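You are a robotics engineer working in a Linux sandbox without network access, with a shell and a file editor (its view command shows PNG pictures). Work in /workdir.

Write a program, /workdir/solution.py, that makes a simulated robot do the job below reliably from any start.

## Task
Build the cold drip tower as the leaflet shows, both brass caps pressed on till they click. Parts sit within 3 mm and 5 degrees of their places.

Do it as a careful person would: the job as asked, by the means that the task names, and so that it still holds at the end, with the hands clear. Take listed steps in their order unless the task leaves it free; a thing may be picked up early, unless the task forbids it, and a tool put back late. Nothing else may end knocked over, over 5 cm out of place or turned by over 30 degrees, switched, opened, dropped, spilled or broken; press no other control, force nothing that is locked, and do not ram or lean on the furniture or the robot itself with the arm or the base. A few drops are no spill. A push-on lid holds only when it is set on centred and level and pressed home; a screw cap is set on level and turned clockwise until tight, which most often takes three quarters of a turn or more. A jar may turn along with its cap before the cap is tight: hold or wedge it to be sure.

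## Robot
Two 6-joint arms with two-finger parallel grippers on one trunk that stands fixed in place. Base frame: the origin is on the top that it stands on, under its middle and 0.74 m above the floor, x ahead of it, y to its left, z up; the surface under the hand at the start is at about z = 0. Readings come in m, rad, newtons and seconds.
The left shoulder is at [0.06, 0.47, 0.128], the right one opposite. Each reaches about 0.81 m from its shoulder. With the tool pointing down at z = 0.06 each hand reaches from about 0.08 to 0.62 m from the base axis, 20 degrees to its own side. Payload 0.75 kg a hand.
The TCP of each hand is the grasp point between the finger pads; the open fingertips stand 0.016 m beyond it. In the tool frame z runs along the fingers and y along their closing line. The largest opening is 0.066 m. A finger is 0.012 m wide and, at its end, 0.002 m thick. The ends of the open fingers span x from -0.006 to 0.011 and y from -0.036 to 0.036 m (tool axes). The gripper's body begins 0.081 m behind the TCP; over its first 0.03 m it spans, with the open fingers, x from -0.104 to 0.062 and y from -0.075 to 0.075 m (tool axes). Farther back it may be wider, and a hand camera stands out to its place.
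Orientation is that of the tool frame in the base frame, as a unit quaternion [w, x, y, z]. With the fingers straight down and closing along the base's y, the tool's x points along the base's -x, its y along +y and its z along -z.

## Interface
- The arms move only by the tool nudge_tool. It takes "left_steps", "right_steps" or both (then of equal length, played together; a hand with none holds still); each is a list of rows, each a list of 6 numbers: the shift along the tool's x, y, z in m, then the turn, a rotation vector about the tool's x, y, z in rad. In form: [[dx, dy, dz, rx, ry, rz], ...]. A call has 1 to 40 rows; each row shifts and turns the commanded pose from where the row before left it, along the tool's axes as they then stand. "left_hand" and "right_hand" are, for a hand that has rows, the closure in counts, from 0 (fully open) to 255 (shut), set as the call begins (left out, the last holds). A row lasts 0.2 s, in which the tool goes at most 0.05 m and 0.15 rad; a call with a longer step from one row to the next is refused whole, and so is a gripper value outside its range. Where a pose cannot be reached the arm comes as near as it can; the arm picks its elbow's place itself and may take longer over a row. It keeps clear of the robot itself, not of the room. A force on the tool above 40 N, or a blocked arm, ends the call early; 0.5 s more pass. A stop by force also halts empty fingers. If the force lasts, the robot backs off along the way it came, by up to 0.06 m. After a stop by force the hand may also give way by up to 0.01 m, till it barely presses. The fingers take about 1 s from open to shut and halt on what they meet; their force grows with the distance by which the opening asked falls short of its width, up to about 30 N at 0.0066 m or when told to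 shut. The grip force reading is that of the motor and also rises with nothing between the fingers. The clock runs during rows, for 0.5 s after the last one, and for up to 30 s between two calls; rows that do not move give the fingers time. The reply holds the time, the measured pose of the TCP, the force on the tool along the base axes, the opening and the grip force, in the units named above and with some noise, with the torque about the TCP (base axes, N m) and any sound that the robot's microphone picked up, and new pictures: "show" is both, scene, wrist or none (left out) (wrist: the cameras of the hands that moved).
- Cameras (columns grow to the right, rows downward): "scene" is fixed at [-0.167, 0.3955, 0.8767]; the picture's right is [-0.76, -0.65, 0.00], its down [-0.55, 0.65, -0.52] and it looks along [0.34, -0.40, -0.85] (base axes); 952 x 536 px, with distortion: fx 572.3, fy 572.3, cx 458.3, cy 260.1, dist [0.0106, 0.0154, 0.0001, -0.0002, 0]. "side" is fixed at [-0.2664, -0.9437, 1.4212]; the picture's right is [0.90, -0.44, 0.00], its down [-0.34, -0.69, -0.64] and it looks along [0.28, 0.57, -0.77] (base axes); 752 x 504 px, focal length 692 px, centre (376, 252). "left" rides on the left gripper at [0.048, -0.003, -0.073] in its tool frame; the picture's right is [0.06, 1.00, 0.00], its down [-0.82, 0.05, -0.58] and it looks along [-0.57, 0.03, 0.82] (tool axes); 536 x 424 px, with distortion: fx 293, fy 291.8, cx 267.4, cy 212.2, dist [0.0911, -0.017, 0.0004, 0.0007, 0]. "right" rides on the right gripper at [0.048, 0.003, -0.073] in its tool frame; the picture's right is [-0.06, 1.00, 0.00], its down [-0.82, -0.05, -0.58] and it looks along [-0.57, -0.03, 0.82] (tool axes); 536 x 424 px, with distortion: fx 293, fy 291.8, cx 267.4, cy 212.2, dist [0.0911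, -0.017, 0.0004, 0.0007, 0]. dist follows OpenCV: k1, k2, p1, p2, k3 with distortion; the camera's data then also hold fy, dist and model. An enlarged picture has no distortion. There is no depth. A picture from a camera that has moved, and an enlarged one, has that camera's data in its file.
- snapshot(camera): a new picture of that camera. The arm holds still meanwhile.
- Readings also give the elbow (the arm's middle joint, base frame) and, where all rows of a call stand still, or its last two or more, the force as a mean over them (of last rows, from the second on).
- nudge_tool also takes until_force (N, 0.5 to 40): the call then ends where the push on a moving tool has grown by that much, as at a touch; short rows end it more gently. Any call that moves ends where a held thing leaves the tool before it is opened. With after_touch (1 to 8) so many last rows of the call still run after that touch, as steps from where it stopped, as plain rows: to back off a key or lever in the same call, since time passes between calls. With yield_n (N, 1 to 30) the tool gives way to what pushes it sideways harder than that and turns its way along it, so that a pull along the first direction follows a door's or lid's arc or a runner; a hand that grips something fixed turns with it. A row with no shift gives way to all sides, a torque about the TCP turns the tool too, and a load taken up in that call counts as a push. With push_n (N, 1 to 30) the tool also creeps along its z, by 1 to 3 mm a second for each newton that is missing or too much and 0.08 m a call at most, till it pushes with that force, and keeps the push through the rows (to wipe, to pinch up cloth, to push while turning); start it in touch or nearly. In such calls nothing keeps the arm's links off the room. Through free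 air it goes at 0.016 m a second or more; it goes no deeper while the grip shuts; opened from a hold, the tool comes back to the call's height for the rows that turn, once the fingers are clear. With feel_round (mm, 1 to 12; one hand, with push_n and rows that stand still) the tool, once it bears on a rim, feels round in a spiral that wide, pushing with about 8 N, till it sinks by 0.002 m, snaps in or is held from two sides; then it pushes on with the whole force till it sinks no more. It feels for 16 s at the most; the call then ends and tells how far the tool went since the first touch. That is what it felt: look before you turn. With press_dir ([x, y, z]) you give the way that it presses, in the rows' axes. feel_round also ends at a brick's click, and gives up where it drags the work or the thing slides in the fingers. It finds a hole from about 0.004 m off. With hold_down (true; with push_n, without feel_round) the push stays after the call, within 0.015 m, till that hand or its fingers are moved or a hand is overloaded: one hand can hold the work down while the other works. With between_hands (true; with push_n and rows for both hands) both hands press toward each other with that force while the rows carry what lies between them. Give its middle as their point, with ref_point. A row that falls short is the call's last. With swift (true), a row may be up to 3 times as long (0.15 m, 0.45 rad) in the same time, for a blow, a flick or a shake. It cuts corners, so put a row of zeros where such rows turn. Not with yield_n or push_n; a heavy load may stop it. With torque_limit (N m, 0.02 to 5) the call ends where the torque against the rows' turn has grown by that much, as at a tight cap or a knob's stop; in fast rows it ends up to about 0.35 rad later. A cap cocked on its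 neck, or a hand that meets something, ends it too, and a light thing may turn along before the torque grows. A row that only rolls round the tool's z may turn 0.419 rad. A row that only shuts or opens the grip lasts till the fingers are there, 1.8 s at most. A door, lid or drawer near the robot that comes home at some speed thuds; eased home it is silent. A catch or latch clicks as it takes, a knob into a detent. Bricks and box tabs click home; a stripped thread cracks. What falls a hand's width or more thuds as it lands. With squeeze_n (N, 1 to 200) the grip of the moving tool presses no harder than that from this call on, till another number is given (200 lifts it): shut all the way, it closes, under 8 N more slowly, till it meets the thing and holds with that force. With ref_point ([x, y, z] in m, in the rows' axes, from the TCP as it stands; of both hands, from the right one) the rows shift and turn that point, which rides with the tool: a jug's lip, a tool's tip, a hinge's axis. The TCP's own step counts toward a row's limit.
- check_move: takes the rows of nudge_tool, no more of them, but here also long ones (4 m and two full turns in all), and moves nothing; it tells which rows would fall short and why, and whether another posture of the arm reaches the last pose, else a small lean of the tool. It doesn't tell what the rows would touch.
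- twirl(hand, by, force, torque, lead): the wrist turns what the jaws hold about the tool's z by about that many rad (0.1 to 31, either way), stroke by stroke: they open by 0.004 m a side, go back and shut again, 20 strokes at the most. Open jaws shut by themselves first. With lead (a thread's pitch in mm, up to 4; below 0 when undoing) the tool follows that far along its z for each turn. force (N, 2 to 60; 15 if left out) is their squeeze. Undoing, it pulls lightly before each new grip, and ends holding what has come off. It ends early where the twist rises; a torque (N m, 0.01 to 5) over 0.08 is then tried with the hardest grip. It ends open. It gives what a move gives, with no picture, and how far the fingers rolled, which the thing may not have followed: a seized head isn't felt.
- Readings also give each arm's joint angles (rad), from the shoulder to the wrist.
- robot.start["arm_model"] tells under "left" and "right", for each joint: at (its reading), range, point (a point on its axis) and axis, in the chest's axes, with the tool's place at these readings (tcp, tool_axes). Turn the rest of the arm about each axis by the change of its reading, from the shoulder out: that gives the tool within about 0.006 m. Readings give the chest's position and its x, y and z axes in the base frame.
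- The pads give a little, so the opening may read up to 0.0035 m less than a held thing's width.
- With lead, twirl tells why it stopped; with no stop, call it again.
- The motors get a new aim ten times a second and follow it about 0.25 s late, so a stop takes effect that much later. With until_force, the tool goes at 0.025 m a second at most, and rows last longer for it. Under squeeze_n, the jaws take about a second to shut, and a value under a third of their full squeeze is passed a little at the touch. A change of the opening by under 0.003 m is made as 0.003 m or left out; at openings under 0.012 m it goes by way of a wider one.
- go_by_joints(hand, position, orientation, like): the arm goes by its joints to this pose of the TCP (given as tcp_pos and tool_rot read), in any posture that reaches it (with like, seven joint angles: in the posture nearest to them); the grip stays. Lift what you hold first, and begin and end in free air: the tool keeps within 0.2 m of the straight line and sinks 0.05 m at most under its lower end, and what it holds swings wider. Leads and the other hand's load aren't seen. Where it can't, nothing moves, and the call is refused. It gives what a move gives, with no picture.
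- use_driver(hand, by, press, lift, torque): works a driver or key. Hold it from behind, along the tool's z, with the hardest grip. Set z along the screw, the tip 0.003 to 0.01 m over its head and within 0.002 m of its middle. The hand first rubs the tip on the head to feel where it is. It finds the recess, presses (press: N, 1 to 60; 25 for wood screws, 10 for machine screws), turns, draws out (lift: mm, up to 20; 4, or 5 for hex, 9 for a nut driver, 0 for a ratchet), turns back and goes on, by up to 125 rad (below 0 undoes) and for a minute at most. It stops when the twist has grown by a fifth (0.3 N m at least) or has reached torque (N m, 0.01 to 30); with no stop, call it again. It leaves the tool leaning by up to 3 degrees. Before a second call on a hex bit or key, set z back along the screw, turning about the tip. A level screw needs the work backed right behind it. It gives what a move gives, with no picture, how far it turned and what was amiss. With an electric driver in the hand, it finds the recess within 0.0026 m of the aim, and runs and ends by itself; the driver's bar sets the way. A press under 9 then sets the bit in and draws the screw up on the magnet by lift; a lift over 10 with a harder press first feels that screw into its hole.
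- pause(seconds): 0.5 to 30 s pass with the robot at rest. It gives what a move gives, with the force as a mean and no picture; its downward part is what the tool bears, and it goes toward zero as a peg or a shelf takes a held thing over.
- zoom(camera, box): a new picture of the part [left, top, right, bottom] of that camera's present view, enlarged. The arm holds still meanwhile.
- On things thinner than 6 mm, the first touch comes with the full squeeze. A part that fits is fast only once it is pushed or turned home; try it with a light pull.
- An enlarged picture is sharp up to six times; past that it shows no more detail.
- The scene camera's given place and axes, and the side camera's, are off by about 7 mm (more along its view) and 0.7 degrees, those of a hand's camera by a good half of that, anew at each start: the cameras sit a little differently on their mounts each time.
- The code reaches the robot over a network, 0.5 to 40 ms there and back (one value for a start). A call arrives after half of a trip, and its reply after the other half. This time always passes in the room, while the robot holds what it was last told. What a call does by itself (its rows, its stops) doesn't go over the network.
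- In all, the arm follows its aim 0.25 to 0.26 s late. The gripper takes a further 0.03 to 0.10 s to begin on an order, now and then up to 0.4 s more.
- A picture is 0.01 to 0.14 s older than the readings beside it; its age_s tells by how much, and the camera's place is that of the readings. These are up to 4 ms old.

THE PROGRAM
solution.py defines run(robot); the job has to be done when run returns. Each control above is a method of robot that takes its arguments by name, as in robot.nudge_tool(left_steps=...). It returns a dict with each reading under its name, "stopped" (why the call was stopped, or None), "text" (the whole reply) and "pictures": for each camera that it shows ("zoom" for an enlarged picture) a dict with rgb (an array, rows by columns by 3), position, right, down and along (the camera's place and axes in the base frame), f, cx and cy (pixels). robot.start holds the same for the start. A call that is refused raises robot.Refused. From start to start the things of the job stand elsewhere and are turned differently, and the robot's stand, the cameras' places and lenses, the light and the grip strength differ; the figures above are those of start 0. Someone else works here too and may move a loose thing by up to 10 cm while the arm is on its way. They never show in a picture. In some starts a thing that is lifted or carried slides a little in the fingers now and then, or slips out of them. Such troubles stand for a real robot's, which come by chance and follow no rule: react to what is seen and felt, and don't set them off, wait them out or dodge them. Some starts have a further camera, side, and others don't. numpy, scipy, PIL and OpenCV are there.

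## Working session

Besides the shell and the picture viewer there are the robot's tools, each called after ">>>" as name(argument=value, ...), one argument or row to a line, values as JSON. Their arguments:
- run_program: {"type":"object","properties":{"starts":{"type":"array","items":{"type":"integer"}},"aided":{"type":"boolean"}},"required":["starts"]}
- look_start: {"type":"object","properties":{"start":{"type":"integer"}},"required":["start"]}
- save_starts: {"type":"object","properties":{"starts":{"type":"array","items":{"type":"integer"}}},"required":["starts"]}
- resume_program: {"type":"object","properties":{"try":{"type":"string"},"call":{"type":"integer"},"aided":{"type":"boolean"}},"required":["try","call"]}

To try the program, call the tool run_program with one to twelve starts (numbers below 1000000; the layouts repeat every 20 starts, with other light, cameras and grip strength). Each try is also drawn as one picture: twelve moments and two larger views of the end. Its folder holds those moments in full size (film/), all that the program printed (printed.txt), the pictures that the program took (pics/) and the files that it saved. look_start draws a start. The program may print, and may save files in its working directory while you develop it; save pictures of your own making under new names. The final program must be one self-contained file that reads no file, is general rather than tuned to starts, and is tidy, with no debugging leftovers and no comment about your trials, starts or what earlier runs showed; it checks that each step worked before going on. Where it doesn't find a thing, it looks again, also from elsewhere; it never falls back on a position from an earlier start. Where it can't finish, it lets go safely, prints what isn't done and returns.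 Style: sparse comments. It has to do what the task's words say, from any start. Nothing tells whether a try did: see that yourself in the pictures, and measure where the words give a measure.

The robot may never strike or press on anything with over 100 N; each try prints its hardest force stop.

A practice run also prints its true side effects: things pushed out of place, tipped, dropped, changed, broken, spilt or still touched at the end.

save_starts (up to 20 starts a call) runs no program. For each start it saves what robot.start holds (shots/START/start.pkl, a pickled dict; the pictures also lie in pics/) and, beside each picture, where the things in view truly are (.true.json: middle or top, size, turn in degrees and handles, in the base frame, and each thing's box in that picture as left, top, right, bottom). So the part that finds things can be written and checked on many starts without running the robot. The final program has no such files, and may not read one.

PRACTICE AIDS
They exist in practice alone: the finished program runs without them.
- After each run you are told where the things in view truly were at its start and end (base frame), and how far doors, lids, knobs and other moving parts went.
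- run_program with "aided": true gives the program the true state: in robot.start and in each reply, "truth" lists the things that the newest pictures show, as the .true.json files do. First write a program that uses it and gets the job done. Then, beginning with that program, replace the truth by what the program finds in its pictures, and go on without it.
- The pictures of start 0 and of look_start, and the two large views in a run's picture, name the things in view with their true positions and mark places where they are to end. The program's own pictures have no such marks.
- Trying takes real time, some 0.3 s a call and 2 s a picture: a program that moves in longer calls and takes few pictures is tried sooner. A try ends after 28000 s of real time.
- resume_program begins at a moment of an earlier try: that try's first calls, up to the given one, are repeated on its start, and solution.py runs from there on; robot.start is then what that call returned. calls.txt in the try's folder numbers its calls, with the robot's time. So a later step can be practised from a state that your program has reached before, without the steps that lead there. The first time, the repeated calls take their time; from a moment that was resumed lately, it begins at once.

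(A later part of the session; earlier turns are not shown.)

View /workdir/v/m0.png

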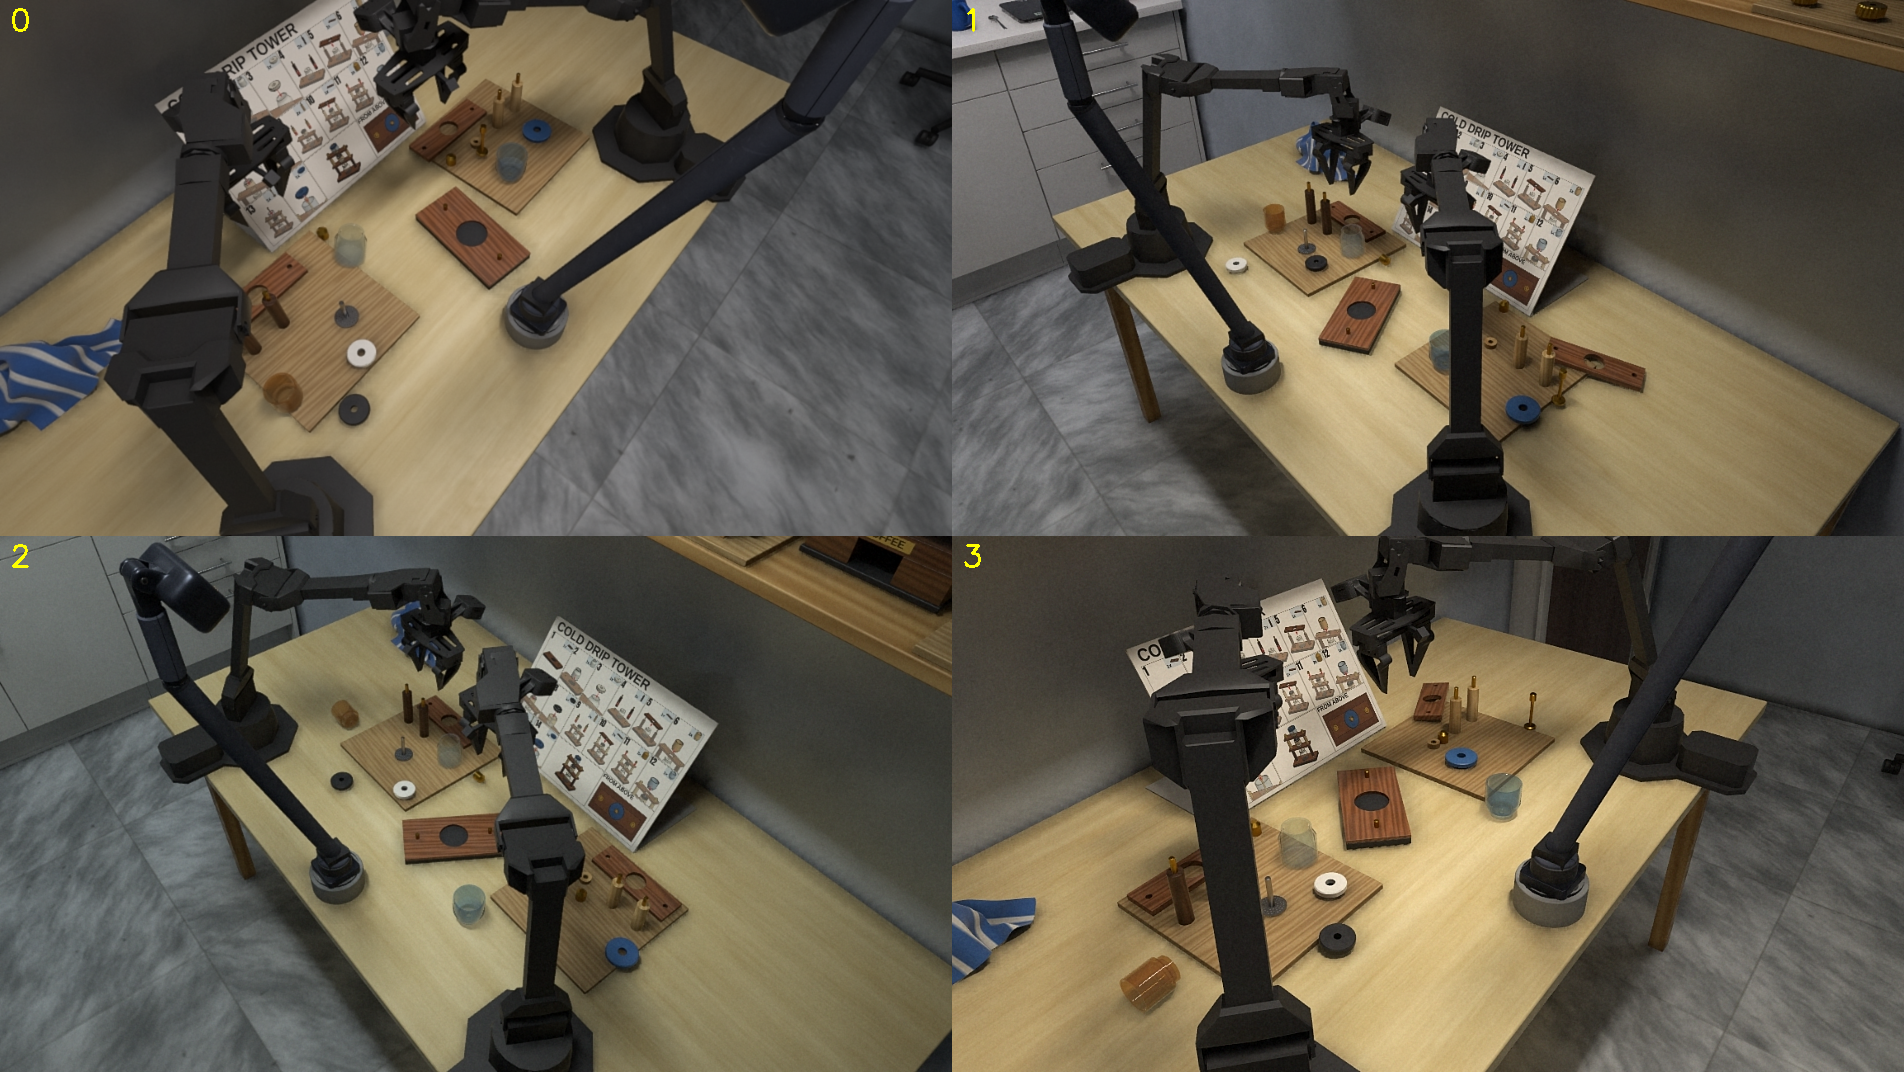

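View /workdir/v/m4.png

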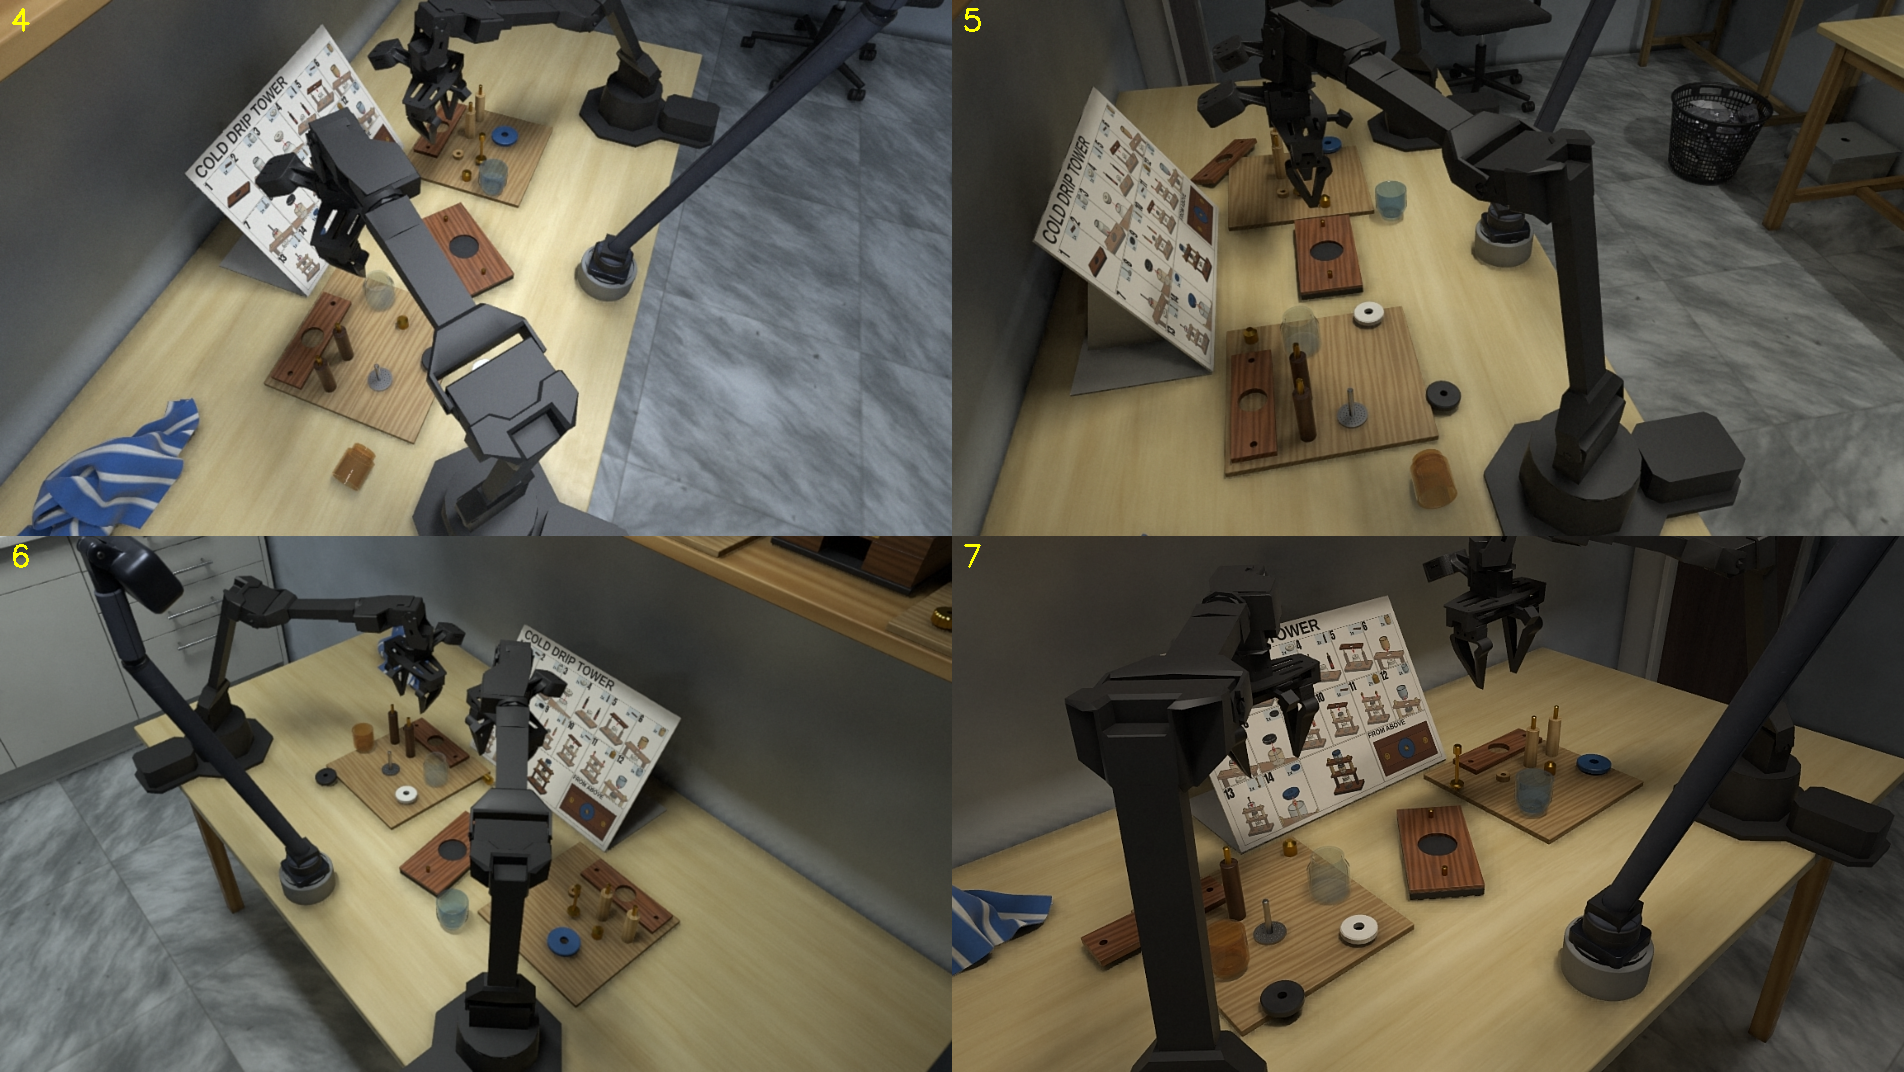

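```bash
cd /workdir; cat > solution.py <<'EOF'
import numpy as np, cv2
from scipy.spatial.transform import Rotation as Rot

def Rq(q): return Rot.from_quat([q[1],q[2],q[3],q[0]]).as_matrix()
def run(robot):
    s=robot.start
    def go(hand,p,R,s):
        p0=np.array(s[hand+'_tcp_pos']);R0=Rq(s[hand+'_tool_rot'])
        rv=Rot.from_matrix(R0.T@R).as_rotvec()
        n=int(max(np.linalg.norm(p-p0)/0.03,np.linalg.norm(rv)/0.1))+1
        rows=[];Rc=R0
        for i in range(n):
            rows.append(list(Rc.T@(p-p0)/n)+list(rv/n))
            Rc=Rc@Rot.from_rotvec(rv/n).as_matrix()
        r=robot.nudge_tool(**{hand+'_steps':rows})
        print(r['text'])
        return r
    D=np.diag([-1.,1,-1])
    s=go('left',np.array([0.3,0.35,0.3]),D,s)
    s=go('right',np.array([0.3,-0.35,0.3]),D,s)
    r=robot.snapshot(camera='scene')
    print(r['text'], r.keys())
    for box in ([190,50,510,320],[190,60,350,200],[330,50,490,190],[220,160,380,320],[350,140,510,290]):
        r=robot.zoom(camera='scene',box=box)
        print(r['text'],{k:(v.shape if k=='rgb' else v) for k,v in r['pictures']['zoom'].items()})
    R=Rot.from_rotvec([0,-0.3,0]).as_matrix()@D
    s=go('right',np.array([0.36,0.0,0.28]),R,s)
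    r=robot.snapshot(camera='right')
    r=robot.zoom(camera='right',box=[134,0,402,212])
    print(r['text'],{k:(v.shape if k=='rgb' else v) for k,v in r['pictures']['zoom'].items()})
EOF
```

```text
(no output)
```

>>> run_program(
  starts=[7],
)

```text
start 7: the program ran to its end; ended at 8 s after 11 calls; force stops 0; side effects: none; picture: runs/002_start7/film.png
truly, at the start (base frame, m): drip tower base middle [0.298, -0.017, 0.017], turned 143.0 degrees; long dark post middle [0.368, 0.33, 0.064], turned -90.0 degrees; short pale post middle [0.368, -0.31, 0.057], turned -90.0 degrees; wooden deck middle [0.427, 0.346, 0.015], turned 91.0 degrees; long dark post middle [0.368, 0.27, 0.064], turned -90.0 degrees; short pale post middle [0.368, -0.37, 0.057], turned -90.0 degrees; wooden deck middle [0.436, -0.305, 0.015], turned -90.0 degrees; glass carafe middle [0.325, 0.155, 0.04], turned 25.0 degrees; white carafe lid middle [0.234, 0.179, 0.017], turned 115.0 degrees; amber coffee chamber middle [0.293, 0.325, 0.037], turned -90.0 degrees; filter plunger middle [0.31, 0.259, 0.037], turned 57.0 degrees; black chamber lid middle [0.204, 0.311, 0.017], turned 116.0 degrees; blue water glass middle [0.271, -0.197, 0.04], turned 139.0 degrees; drip needle middle [0.397, -0.158, 0.051], turned 27.0 degrees; blue lid middle [0.286, -0.379, 0.017], turned 11.0 degrees; brass cap middle [0.436, 0.142, 0.021], turned -90.0 degrees
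truly, at the end (base frame, m): drip tower base middle [0.298, -0.017, 0.017], turned 143.0 degrees; long dark post middle [0.368, 0.33, 0.064], turned -90.0 degrees; short pale post middle [0.368, -0.31, 0.057], turned -90.0 degrees; wooden deck middle [0.427, 0.346, 0.015], turned 91.0 degrees; long dark post middle [0.368, 0.27, 0.064], turned -90.0 degrees; short pale post middle [0.368, -0.37, 0.057], turned -90.0 degrees; wooden deck middle [0.436, -0.305, 0.015], turned -90.0 degrees; glass carafe middle [0.325, 0.155, 0.04], turned 25.0 degrees; white carafe lid middle [0.234, 0.179, 0.017], turned 115.0 degrees; amber coffee chamber middle [0.293, 0.325, 0.037], turned -90.0 degrees; filter plunger middle [0.31, 0.259, 0.037], turned 57.0 degrees; black chamber lid middle [0.204, 0.311, 0.017], turned 116.0 degrees; blue water glass middle [0.271, -0.197, 0.04], turned 139.0 degrees; drip needle middle [0.397, -0.158, 0.051], turned 27.0 degrees; blue lid middle [0.286, -0.379, 0.017], turned 11.0 degrees; brass cap middle [0.436, 0.142, 0.021], turned -90.0 degrees
1455.1, 'cx': 690.8, 'cy': 417.4, 'age_s': 0.096, 'rgb': (537, 952, 3)}
3.84 times; it has an f, cx and cy of its own {'position': array([-0.3172,  0.5958,  0.626 ]), 'right': array([-0.673 , -0.7397,  0.    ]), 'down': array([-0.3964,  0.3607, -0.8442]), 'along': array([ 0.6244, -0.5682, -0.536 ]), 'f': 2807.3, 'cx': 1197.2, 'cy': 766.9, 'age_s': 0.116, 'rgb': (537, 952, 3)}
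3.84 times; it has an f, cx and cy of its own {'position': array([-0.3172,  0.5958,  0.626 ]), 'right': array([-0.673 , -0.7397,  0.    ]), 'down': array([-0.3964,  0.3607, -0.8442]), 'along': array([ 0.6244, -0.5682, -0.536 ]), 'f': 2807.3, 'cx': 661.1, 'cy': 805.4, 'age_s': 0.123, 'rgb': (537, 952, 3)}
3.36 times; it has an f, cx and cy of its own {'position': array([-0.3172,  0.5958,  0.626 ]), 'right': array([-0.673 , -0.7397,  0.    ]), 'down': array([-0.3964,  0.3607, -0.8442]), 'along': array([ 0.6244, -0.5682, -0.536 ]), 'f': 2454.4, 'cx': 1006.4, 'cy': 335.6, 'age_s': 0.12, 'rgb': (537, 952, 3)}
3.58 times; it has an f, cx and cy of its own {'position': array([-0.3172,  0.5958,  0.626 ]), 'right': array([-0.673 , -0.7397,  0.    ]), 'down': array([-0.3964,  0.3607, -0.8442]), 'along': array([ 0.6244, -0.5682, -0.536 ]), 'f': 2617.6, 'cx': 577.2, 'cy': 429.6, 'age_s': 0.093, 'rgb': (537, 952, 3)}
clock: 7.7
left_tcp_pos: [0.3036, 0.3484, 0.2964]
left_tool_rot: [-0.004, 0.0, 1.0, 0.001]
left_ft_force: [2.6, -0.8, 1.3]
left_moment: [0.01, -0.06, 0.0]
left_width: 0.066
left_finger_force: 0.0
left_joint angles: [0.461, -0.258, 0.0, 1.62, 0.002, 1.791, 0.461]
left_elbow: [0.0429, 0.4791, 0.4329]
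right_tcp_pos: [0.3493, -0.0349, 0.2841]
right_tool_rot: [0.139, 0.0, 0.99, -0.004]
right_ft_force: [-2.2, -3.0, -1.3]
right_moment: [0.05, -0.02, 0.01]
right_width: 0.066
right_finger_force: 0.1
right_joint angles: [1.079, 0.74, 0.0, 0.239, -0.276, 2.018, 0.941]
right_elbow: [0.1759, -0.2528, 0.309]
right hand out of reach, approached as far as the arm can: row 12 (row 12: the arm is stretched; short by 0.03 m and 0.017 rad)
right joints allow a turn about the tool's z of: [2.094, -4.014]
chest position: [-0.0001, -0.0002, 0.128]
chest axes: [[1.0, 0.0, 0.0], [0.0, 1.0, 0.0], [0.0, 0.0, 1.0]]
2.04 times; it has an f, cx and cy of its own {'position': array([ 0.283 , -0.0322,  0.3416]), 'right': array([0.0593, 0.9982, 0.0078]), 'down': array([ 0.6276, -0.0433,  0.7773]), 'along': array([ 0.7762, -0.0412, -0.6291]), 'f': 596.5, 'cx': 266.9, 'cy': 416.6, 'age_s': 0.101, 'rgb': (421, 536, 3)}
```

```bash
cd /workdir; ls runs/002_start7 runs/002_start7/*/; cat runs/002_start7/calls.txt; head -c 2500 runs/002_start7/printed.txt; ls pics
```

```text
runs/002_start7:
calls.txt
film
film.png
pics
printed.txt
solution.py

runs/002_start7/film/:
00_0s.png
01_0s.png
02_0s.png
03_4s.png
04_4s.png
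05_4s.png
06_4s.png
07_4s.png
08_4s.png
09_8s.png
10_8s.png
11_8s.png

runs/002_start7/pics/:
000_left.json
000_left.png
000_right.json
000_right.png
000_scene.json
000_scene.png
000_side.json
000_side.png
003_scene.json
003_scene.png
004_zoom.json
004_zoom.png
005_zoom.json
005_zoom.png
006_zoom.json
006_zoom.png
007_zoom.json
007_zoom.png
008_zoom.json
008_zoom.png
010_right.json
010_right.png
011_zoom.json
011_zoom.png
1 2.0 s nudge_tool
2 4.3 s nudge_tool
3 4.3 s snapshot
4 4.4 s zoom
5 4.4 s zoom
6 4.4 s zoom
7 4.5 s zoom
8 4.5 s zoom
9 7.7 s nudge_tool
10 7.7 s snapshot
11 7.7 s zoom
clock: 2.0
left_tcp_pos: [0.3045, 0.3475, 0.2966]
left_tool_rot: [-0.003, 0.001, 1.0, 0.001]
left_ft_force: [2.4, -1.5, 2.2]
left_moment: [-0.07, -0.09, -0.01]
left_width: 0.066
left_finger_force: 0.0
left_joint angles: [0.464, -0.257, 0.0, 1.616, 0.002, 1.787, 0.461]
left_elbow: [0.0431, 0.4781, 0.4333]
right_tcp_pos: [0.2728, -0.0978, 0.2702]
right_tool_rot: [-0.004, -0.001, 1.0, -0.005]
right_ft_force: [-0.8, -1.7, -0.4]
right_moment: [0.06, -0.03, -0.01]
right_width: 0.066
right_finger_force: 0.0
right_joint angles: [1.051, 0.278, 0.0, 1.058, 0.003, 1.819, 1.049]
right_elbow: [0.1299, -0.3491, 0.4]
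left joints allow a turn about the tool's z of: [3.491, -2.443]
chest position: [-0.0001, -0.0002, 0.128]
chest axes: [[1.0, 0.0, 0.0], [0.0, 1.0, 0.0], [0.0, 0.0, 1.0]]
clock: 4.3
left_tcp_pos: [0.3041, 0.3481, 0.2965]
left_tool_rot: [-0.004, 0.001, 1.0, 0.001]
left_ft_force: [3.0, -1.1, 2.2]
left_moment: [0.0, -0.08, 0.03]
left_width: 0.066
left_finger_force: 0.0
left_joint angles: [0.461, -0.258, 0.0, 1.618, 0.002, 1.791, 0.461]
left_elbow: [0.0431, 0.4781, 0.4333]
right_tcp_pos: [0.3042, -0.3503, 0.2966]
right_tool_rot: [-0.004, 0.001, 1.0, 0.001]
right_ft_force: [3.1, 2.1, 2.6]
right_moment: [0.04, -0.08, -0.02]
right_width: 0.066
right_finger_force: 0.1
right_joint angles: [0.452, -0.262, 0.0, 1.62, 0.005, 1.791, 0.454]
right_elbow: [0.042, -0.4788, 0.433]
right joints allow a turn about the tool's z of: [2.618, -3.491]
chest position: [-0.0001, -0.0002, 0.128]
chest axes: [[1.0, 0.0, 0.0], [0.0, 1.0, 0.0], [0.0, 0.0, 1.0]]
taken dict_keys(['stopped', 'text', 'taken', 'pictures'])
1.99 times; it has an f, cx and cy of its own {'position': array([-0.3172,  0.5958,  0.626 ]), 'right': array([-0.673 , -0.7397,  0.    ]), 'down': array([-0.3964,  0.3607, -0.8442]), 'along': array([ 0.6244, -0.5682, -0.536 ]), 'f': 1455.1, 'cx': 690.8, 'cy': 417.4, 'age_s': 0.096, 'rgb': (537, 952, 3)}
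3.84 times; it has an f, cx and cy of its own {'position': array([-0.3172,  0.5958,  0.626 ]), 'right': array([-0.673 , -0.7397,  0.    ]), 'down': array([-0.3964,  0.3607, -0.8442]), 'along': array([ 0.6244, -0.5682, -0.536 ]), 'f': 2807.3, 'cx': 1197.2, 'cy': 766.9, 'age_s': 0.116, 'rgb': (537, 952, 3)}
3.84 times; it has an f, cx and cy of its own {'position': array([-0.3172,  0.5958,  0.626 ]), 'right': array([-0.673 , -0.7397,  0.    ]), 'down': array([-0.3964,  0.3607, -0.8442]), 'along': array([ 0.6244, -0.5682, -0.536 ]), 'f': 2807.3, 'cx': 661.1, 'cy': 805.4, 'age_s'
```

View /workdir/runs/002_start7/pics/004_zoom.png

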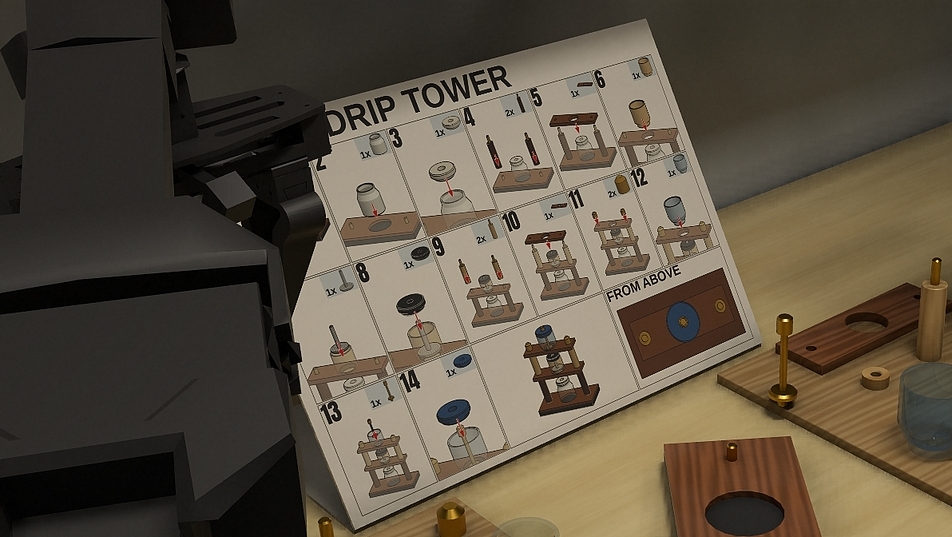

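View /workdir/runs/002_start7/pics/005_zoom.png

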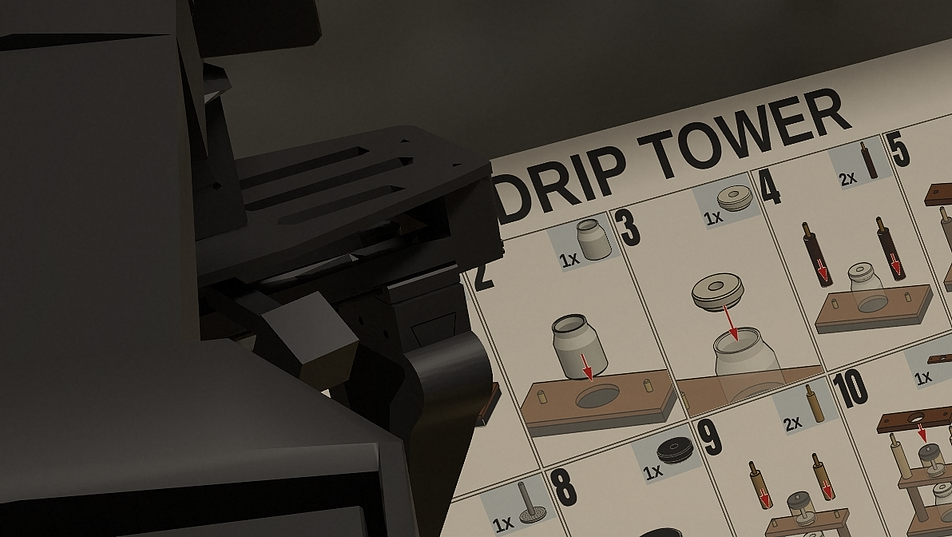

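View /workdir/runs/002_start7/pics/006_zoom.png

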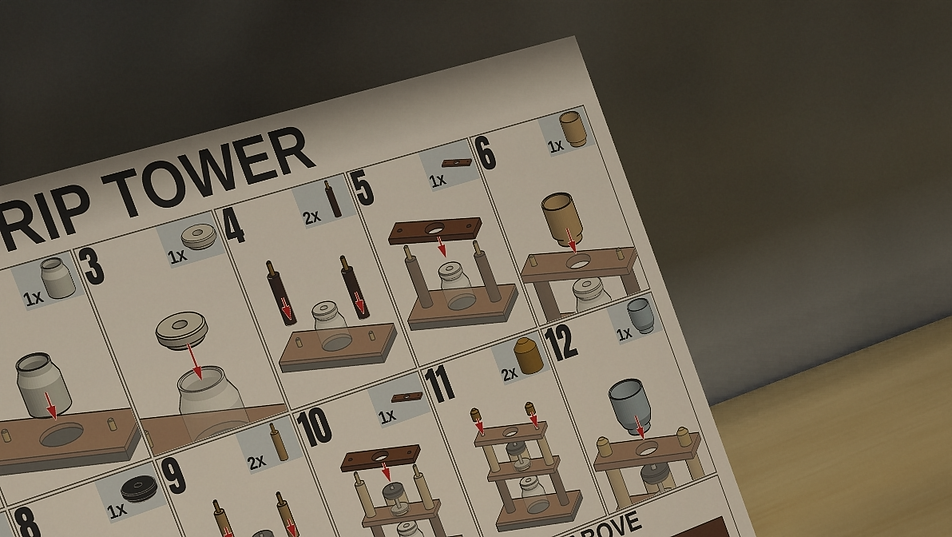

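View /workdir/runs/002_start7/pics/007_zoom.png

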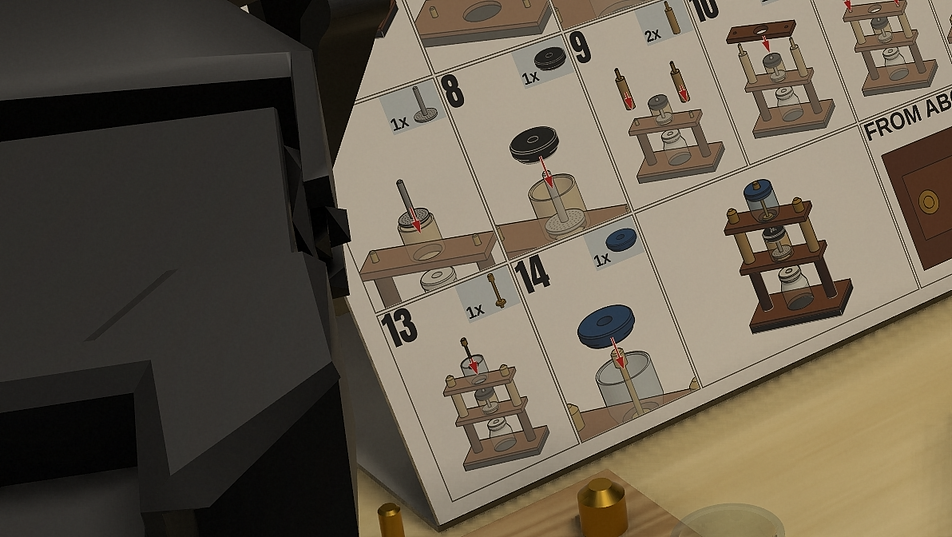

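View /workdir/runs/002_start7/pics/008_zoom.png

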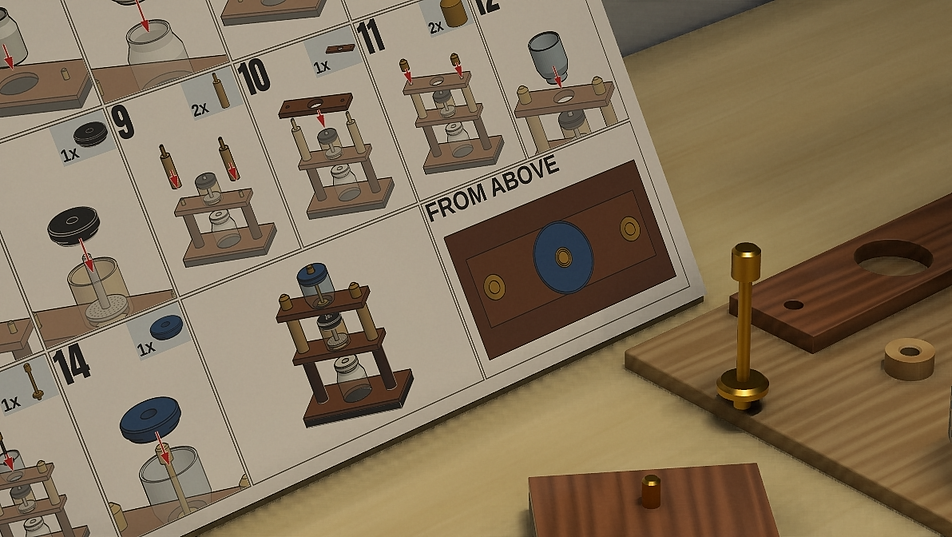

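```bash
cd /workdir; mkdir -p dev; cat > dev/kin.py <<'EOF'
import numpy as np, cv2, pickle, time
from scipy.spatial.transform import Rotation as Rot

def rotv(v): return Rot.from_rotvec(v).as_matrix()
def logv(R): return Rot.from_matrix(R).as_rotvec()
def Rq(q): return Rot.from_quat([q[1],q[2],q[3],q[0]]).as_matrix()
def Rx(a): c,s=np.cos(a),np.sin(a); return np.array([[1,0,0],[0,c,-s],[0,s,c]])
def Ry(a): c,s=np.cos(a),np.sin(a); return np.array([[c,0,s],[0,1,0],[-s,0,c]])
def Rz(a): c,s=np.cos(a),np.sin(a); return np.array([[c,-s,0],[s,c,0],[0,0,1]])
def pose(R,p):
    T=np.eye(4);T[:3,:3]=R;T[:3,3]=p;return T
def inv(T): return pose(T[:3,:3].T,-T[:3,:3].T@T[:3,3])
SIGN={'left':-1,'right':1}
LT=0.1997
def fk(hand,q):
    s=SIGN[hand]
    R=Rz(s*q[0])@Ry(q[1]); p=np.array([0.06,-s*0.47,0.128])+R@[0.06,0,0.3]
    R=R@Ry(q[2]); p=p+R@[0,0,0.3]
    R=R@Rz(s*q[3])@Ry(q[4])@Rz(s*q[5])
    return pose(R,p+R@[0,0,LT])
def ik(hand,T):
    s=SIGN[hand]
    w=T[:3,3]-T[:3,2]*LT-[0.06,-s*0.47,0.128]
    az=np.arctan2(w[1],w[0]); r=np.hypot(w[0],w[1]); d=np.linalg.norm(w)
    a=np.hypot(.06,.3);b=.3;off=np.arctan2(.06,.3)
    c=(d*d-a*a-b*b)/(2*a*b)
    if abs(c)>1: return None
    e=np.arccos(c)
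    q1=np.arctan2(r,w[2])-np.arctan2(b*np.sin(e),a+b*c)-off
    q2=e+off
    M=(Rz(az)@Ry(q1+q2)).T@T[:3,:3]
    q4=np.arccos(np.clip(M[2,2],-1,1)); q3=np.arctan2(M[1,2],M[0,2]); q5=np.arctan2(M[2,1],-M[2,0])
    return np.array([s*az,q1,q2,s*q3,q4,s*q5])
def joints(r,hand): return np.delete(np.array(r[hand+'_joint angles']),2)
def tcp(r,hand): return pose(Rq(r[hand+'_tool_rot']),r[hand+'_tcp_pos'])
def tool(p,az,tilt):
    return pose(Rz(az)@Ry(np.pi-tilt),p)
def rows_of(Ts):
    out=[]
    for A,B in zip(Ts[:-1],Ts[1:]):
        D=inv(A)@B
        out.append([float(x) for x in np.r_[D[:3,3],logv(D[:3,:3])]])
    return out
def joint_path(hand,q0,q1,step=0.04,turn=0.13):
    n=1
    while True:
        Ts=[fk(hand,q0+(q1-q0)*t) for t in np.linspace(0,1,n+1)]
        R=np.array(rows_of(Ts))
        m=max(np.linalg.norm(R[:,:3],axis=1).max()/step,np.linalg.norm(R[:,3:],axis=1).max()/turn)
        if m<=1: return Ts
        n=max(n+1,int(n*m))
def line_path(A,B,step=0.04,turn=0.13):
    rv=logv(A[:3,:3].T@B[:3,:3]);d=B[:3,3]-A[:3,3]
    n=int(max(np.linalg.norm(d)/step,np.linalg.norm(rv)/turn))+1
    return [pose(A[:3,:3]@rotv(rv*t),A[:3,3]+d*t) for t in np.linspace(0,1,n+1)]
EOF
cat > dev/t1.py <<'EOF'
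from kin import *
for i in range(0,20,3):
    s=pickle.load(open(f'../shots/{i}/start.pkl','rb'))
    for h in ('left','right'):
        q=np.delete(s['arm_model'][h]['at'],2)
        T=fk(h,q);A=tcp(s,h)
        print(h,np.round((T[:3,3]-A[:3,3])*1e3,1),np.round(logv(A[:3,:3].T@T[:3,:3]),4),np.round(ik(h,A)-joints(s,h),4))
        P=s['pictures'][h]
        C=pose(np.c_[P['right'],P['down'],P['along']],P['position'])
        if i<6: print(np.round(inv(A)@C,4))
EOF
cd dev; python3 t1.py
```

```text
left [ 0.3 -0.4  0. ] [-0.      0.0008  0.0016] [ 0.0008 -0.0019  0.0028 -0.0007 -0.002   0.0028]
[[ 0.059  -0.8169 -0.5737  0.0471]
 [ 0.9982  0.0493  0.0326 -0.0034]
 [ 0.0017 -0.5746  0.8184 -0.0732]
 [ 0.      0.      0.      1.    ]]
right [ 0.1  0.4 -0.3] [ 0.0001 -0.0013 -0.0005] [-0.0009 -0.      0.0013  0.001   0.0009  0.0002]
[[-0.0607 -0.8158 -0.5752  0.0487]
 [ 0.9982 -0.0484 -0.0366  0.0032]
 [ 0.002  -0.5763  0.8172 -0.0733]
 [ 0.      0.      0.      1.    ]]
left [ 0.3 -0.4 -0.2] [-0.0001  0.002   0.0001] [ 0.0002 -0.0023  0.0037 -0.0007 -0.0015  0.0002]
[[ 6.070e-02 -8.171e-01 -5.732e-01  4.850e-02]
 [ 9.982e-01  5.000e-02  3.460e-02 -3.200e-03]
 [ 4.000e-04 -5.743e-01  8.186e-01 -7.300e-02]
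 [ 0.000e+00  0.000e+00  0.000e+00  1.000e+00]]
right [ 0.4  0.4 -0.2] [ 0.0008  0.0023 -0.0014] [ 0.0002 -0.004   0.005  -0.0016 -0.0036  0.0022]
[[-0.0592 -0.8172 -0.5732  0.0466]
 [ 0.9983 -0.0476 -0.0349  0.0035]
 [ 0.0011 -0.5742  0.8186 -0.0738]
 [ 0.      0.      0.      1.    ]]
left [ 0.  -0.3 -0.3] [-0.0005  0.0009  0.0003] [-0.0001 -0.002   0.0016  0.0003 -0.0012 -0.0001]
right [ 0.1  0.5 -0. ] [ 0.0001 -0.0001 -0.001 ] [ 0.0001 -0.0007  0.0013 -0.0003 -0.0003 -0.0004]
left [ 0.3 -0.3  0.1] [0.0003 0.0018 0.001 ] [ 0.0011 -0.003   0.0029 -0.0017 -0.0018  0.0009]
right [ 0.4  0.1 -0. ] [-0.0004  0.0004  0.0002] [ 0.0009 -0.0023  0.0019 -0.0014 -0.0005  0.0007]
left [ 0.2 -0.4 -0. ] [0.0016 0.001  0.001 ] [ 0.0006 -0.0009  0.0024 -0.001   0.0005  0.0005]
right [-0.1  0.5 -0.2] [ 0.0008  0.0001 -0.0004] [-0.0003 -0.0021  0.005  -0.0001 -0.0018 -0.0013]
left [ 0.1 -0.4 -0.1] [-0.0005  0.0024  0.0005] [ 0.0002 -0.0039  0.0056 -0.0015 -0.0036 -0.0001]
right [ 0.4  0.3 -0.1] [0.001  0.0015 0.    ] [ 0.0006 -0.0027  0.0037  0.0001 -0.003   0.0007]
left [ 0.5 -0.3  0.2] [-0.0004  0.0012 -0.0002] [-0.0003 -0.0029  0.003  -0.0013 -0.0026 -0.0003]
right [ 0.2  0.2 -0.4] [ 0.0006  0.0002 -0.0016] [-0.0004 -0.0011  0.0024 -0.0003 -0.0003  0.0015]
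```

```bash
cd /workdir; cat > dev/e1.py <<'EOF'
def run(robot):
    r=robot.start
    t0=time.time()
    truth=r['truth']
    print(type(truth), str(truth)[:300])
    def move(r,goals):
        paths={h:joint_path(h,joints(r,h),ik(h,T)) for h,T in goals.items()}
        rows={h:rows_of(p) for h,p in paths.items()}
        n=max(map(len,rows.values()))
        for h in rows: rows[h]+=[[0.]*6]*(n-len(rows[h]))
        for k in range(0,n,40):
            r=robot.nudge_tool(**{h+'_steps':v[k:k+40] for h,v in rows.items()})
        return r
    r=move(r,{'left':tool([0.1,0.8,0.25],1.4,0),'right':tool([0.1,-0.8,0.25],-1.4,0)})
    print(r['text'])
    s=robot.snapshot(camera='scene')
    print(s.keys(), str(s.get('truth'))[:300])
    P=s['pictures']['scene']
    things=s['truth'] if isinstance(s['truth'],list) else s['truth']['things']
    out=[]
    seen=set()
    for t in things:
        if t['name'] in seen: continue
        seen.add(t['name'])
        b=t['box']; c=np.array([b[0]+b[2],b[1]+b[3]])/2
        h=max(45,(b[3]-b[1])/2+5,((b[2]-b[0])/2+5)*536/952); w=h*952/536
        box=[int(max(0,c[0]-w)),int(max(0,c[1]-h)),int(min(952,c[0]+w)),int(min(536,c[1]+h))]
        z=robot.zoom(camera='scene',box=box)
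        out.append((t,z['pictures']['zoom'],z.get('truth')))
    print('time',time.time()-t0)
    pickle.dump(out,open('zooms.pkl','wb'))
    r=move(r,{'left':tool([0.3,0.1,0.25],-1.0,0.5)})
    A=tcp(r,'left')
    for ax in range(6):
        for sg in (1,-1):
            L=[]
            for k in range(8):
                row=[0.]*6; row[ax]=sg*(0.001 if ax<3 else 0.005)
                r=robot.nudge_tool(left_steps=[row])
                D=inv(A)@tcp(r,'left')
                print(ax,sg,np.round(D[:3,3]*1e3,1),np.round(logv(D[:3,:3])*1e3),r['left_ft_force'],r['left_joint angles'])
    print('time',time.time()-t0)
EOF
cat dev/kin.py dev/e1.py > solution.py
```

```text
(no output)
```

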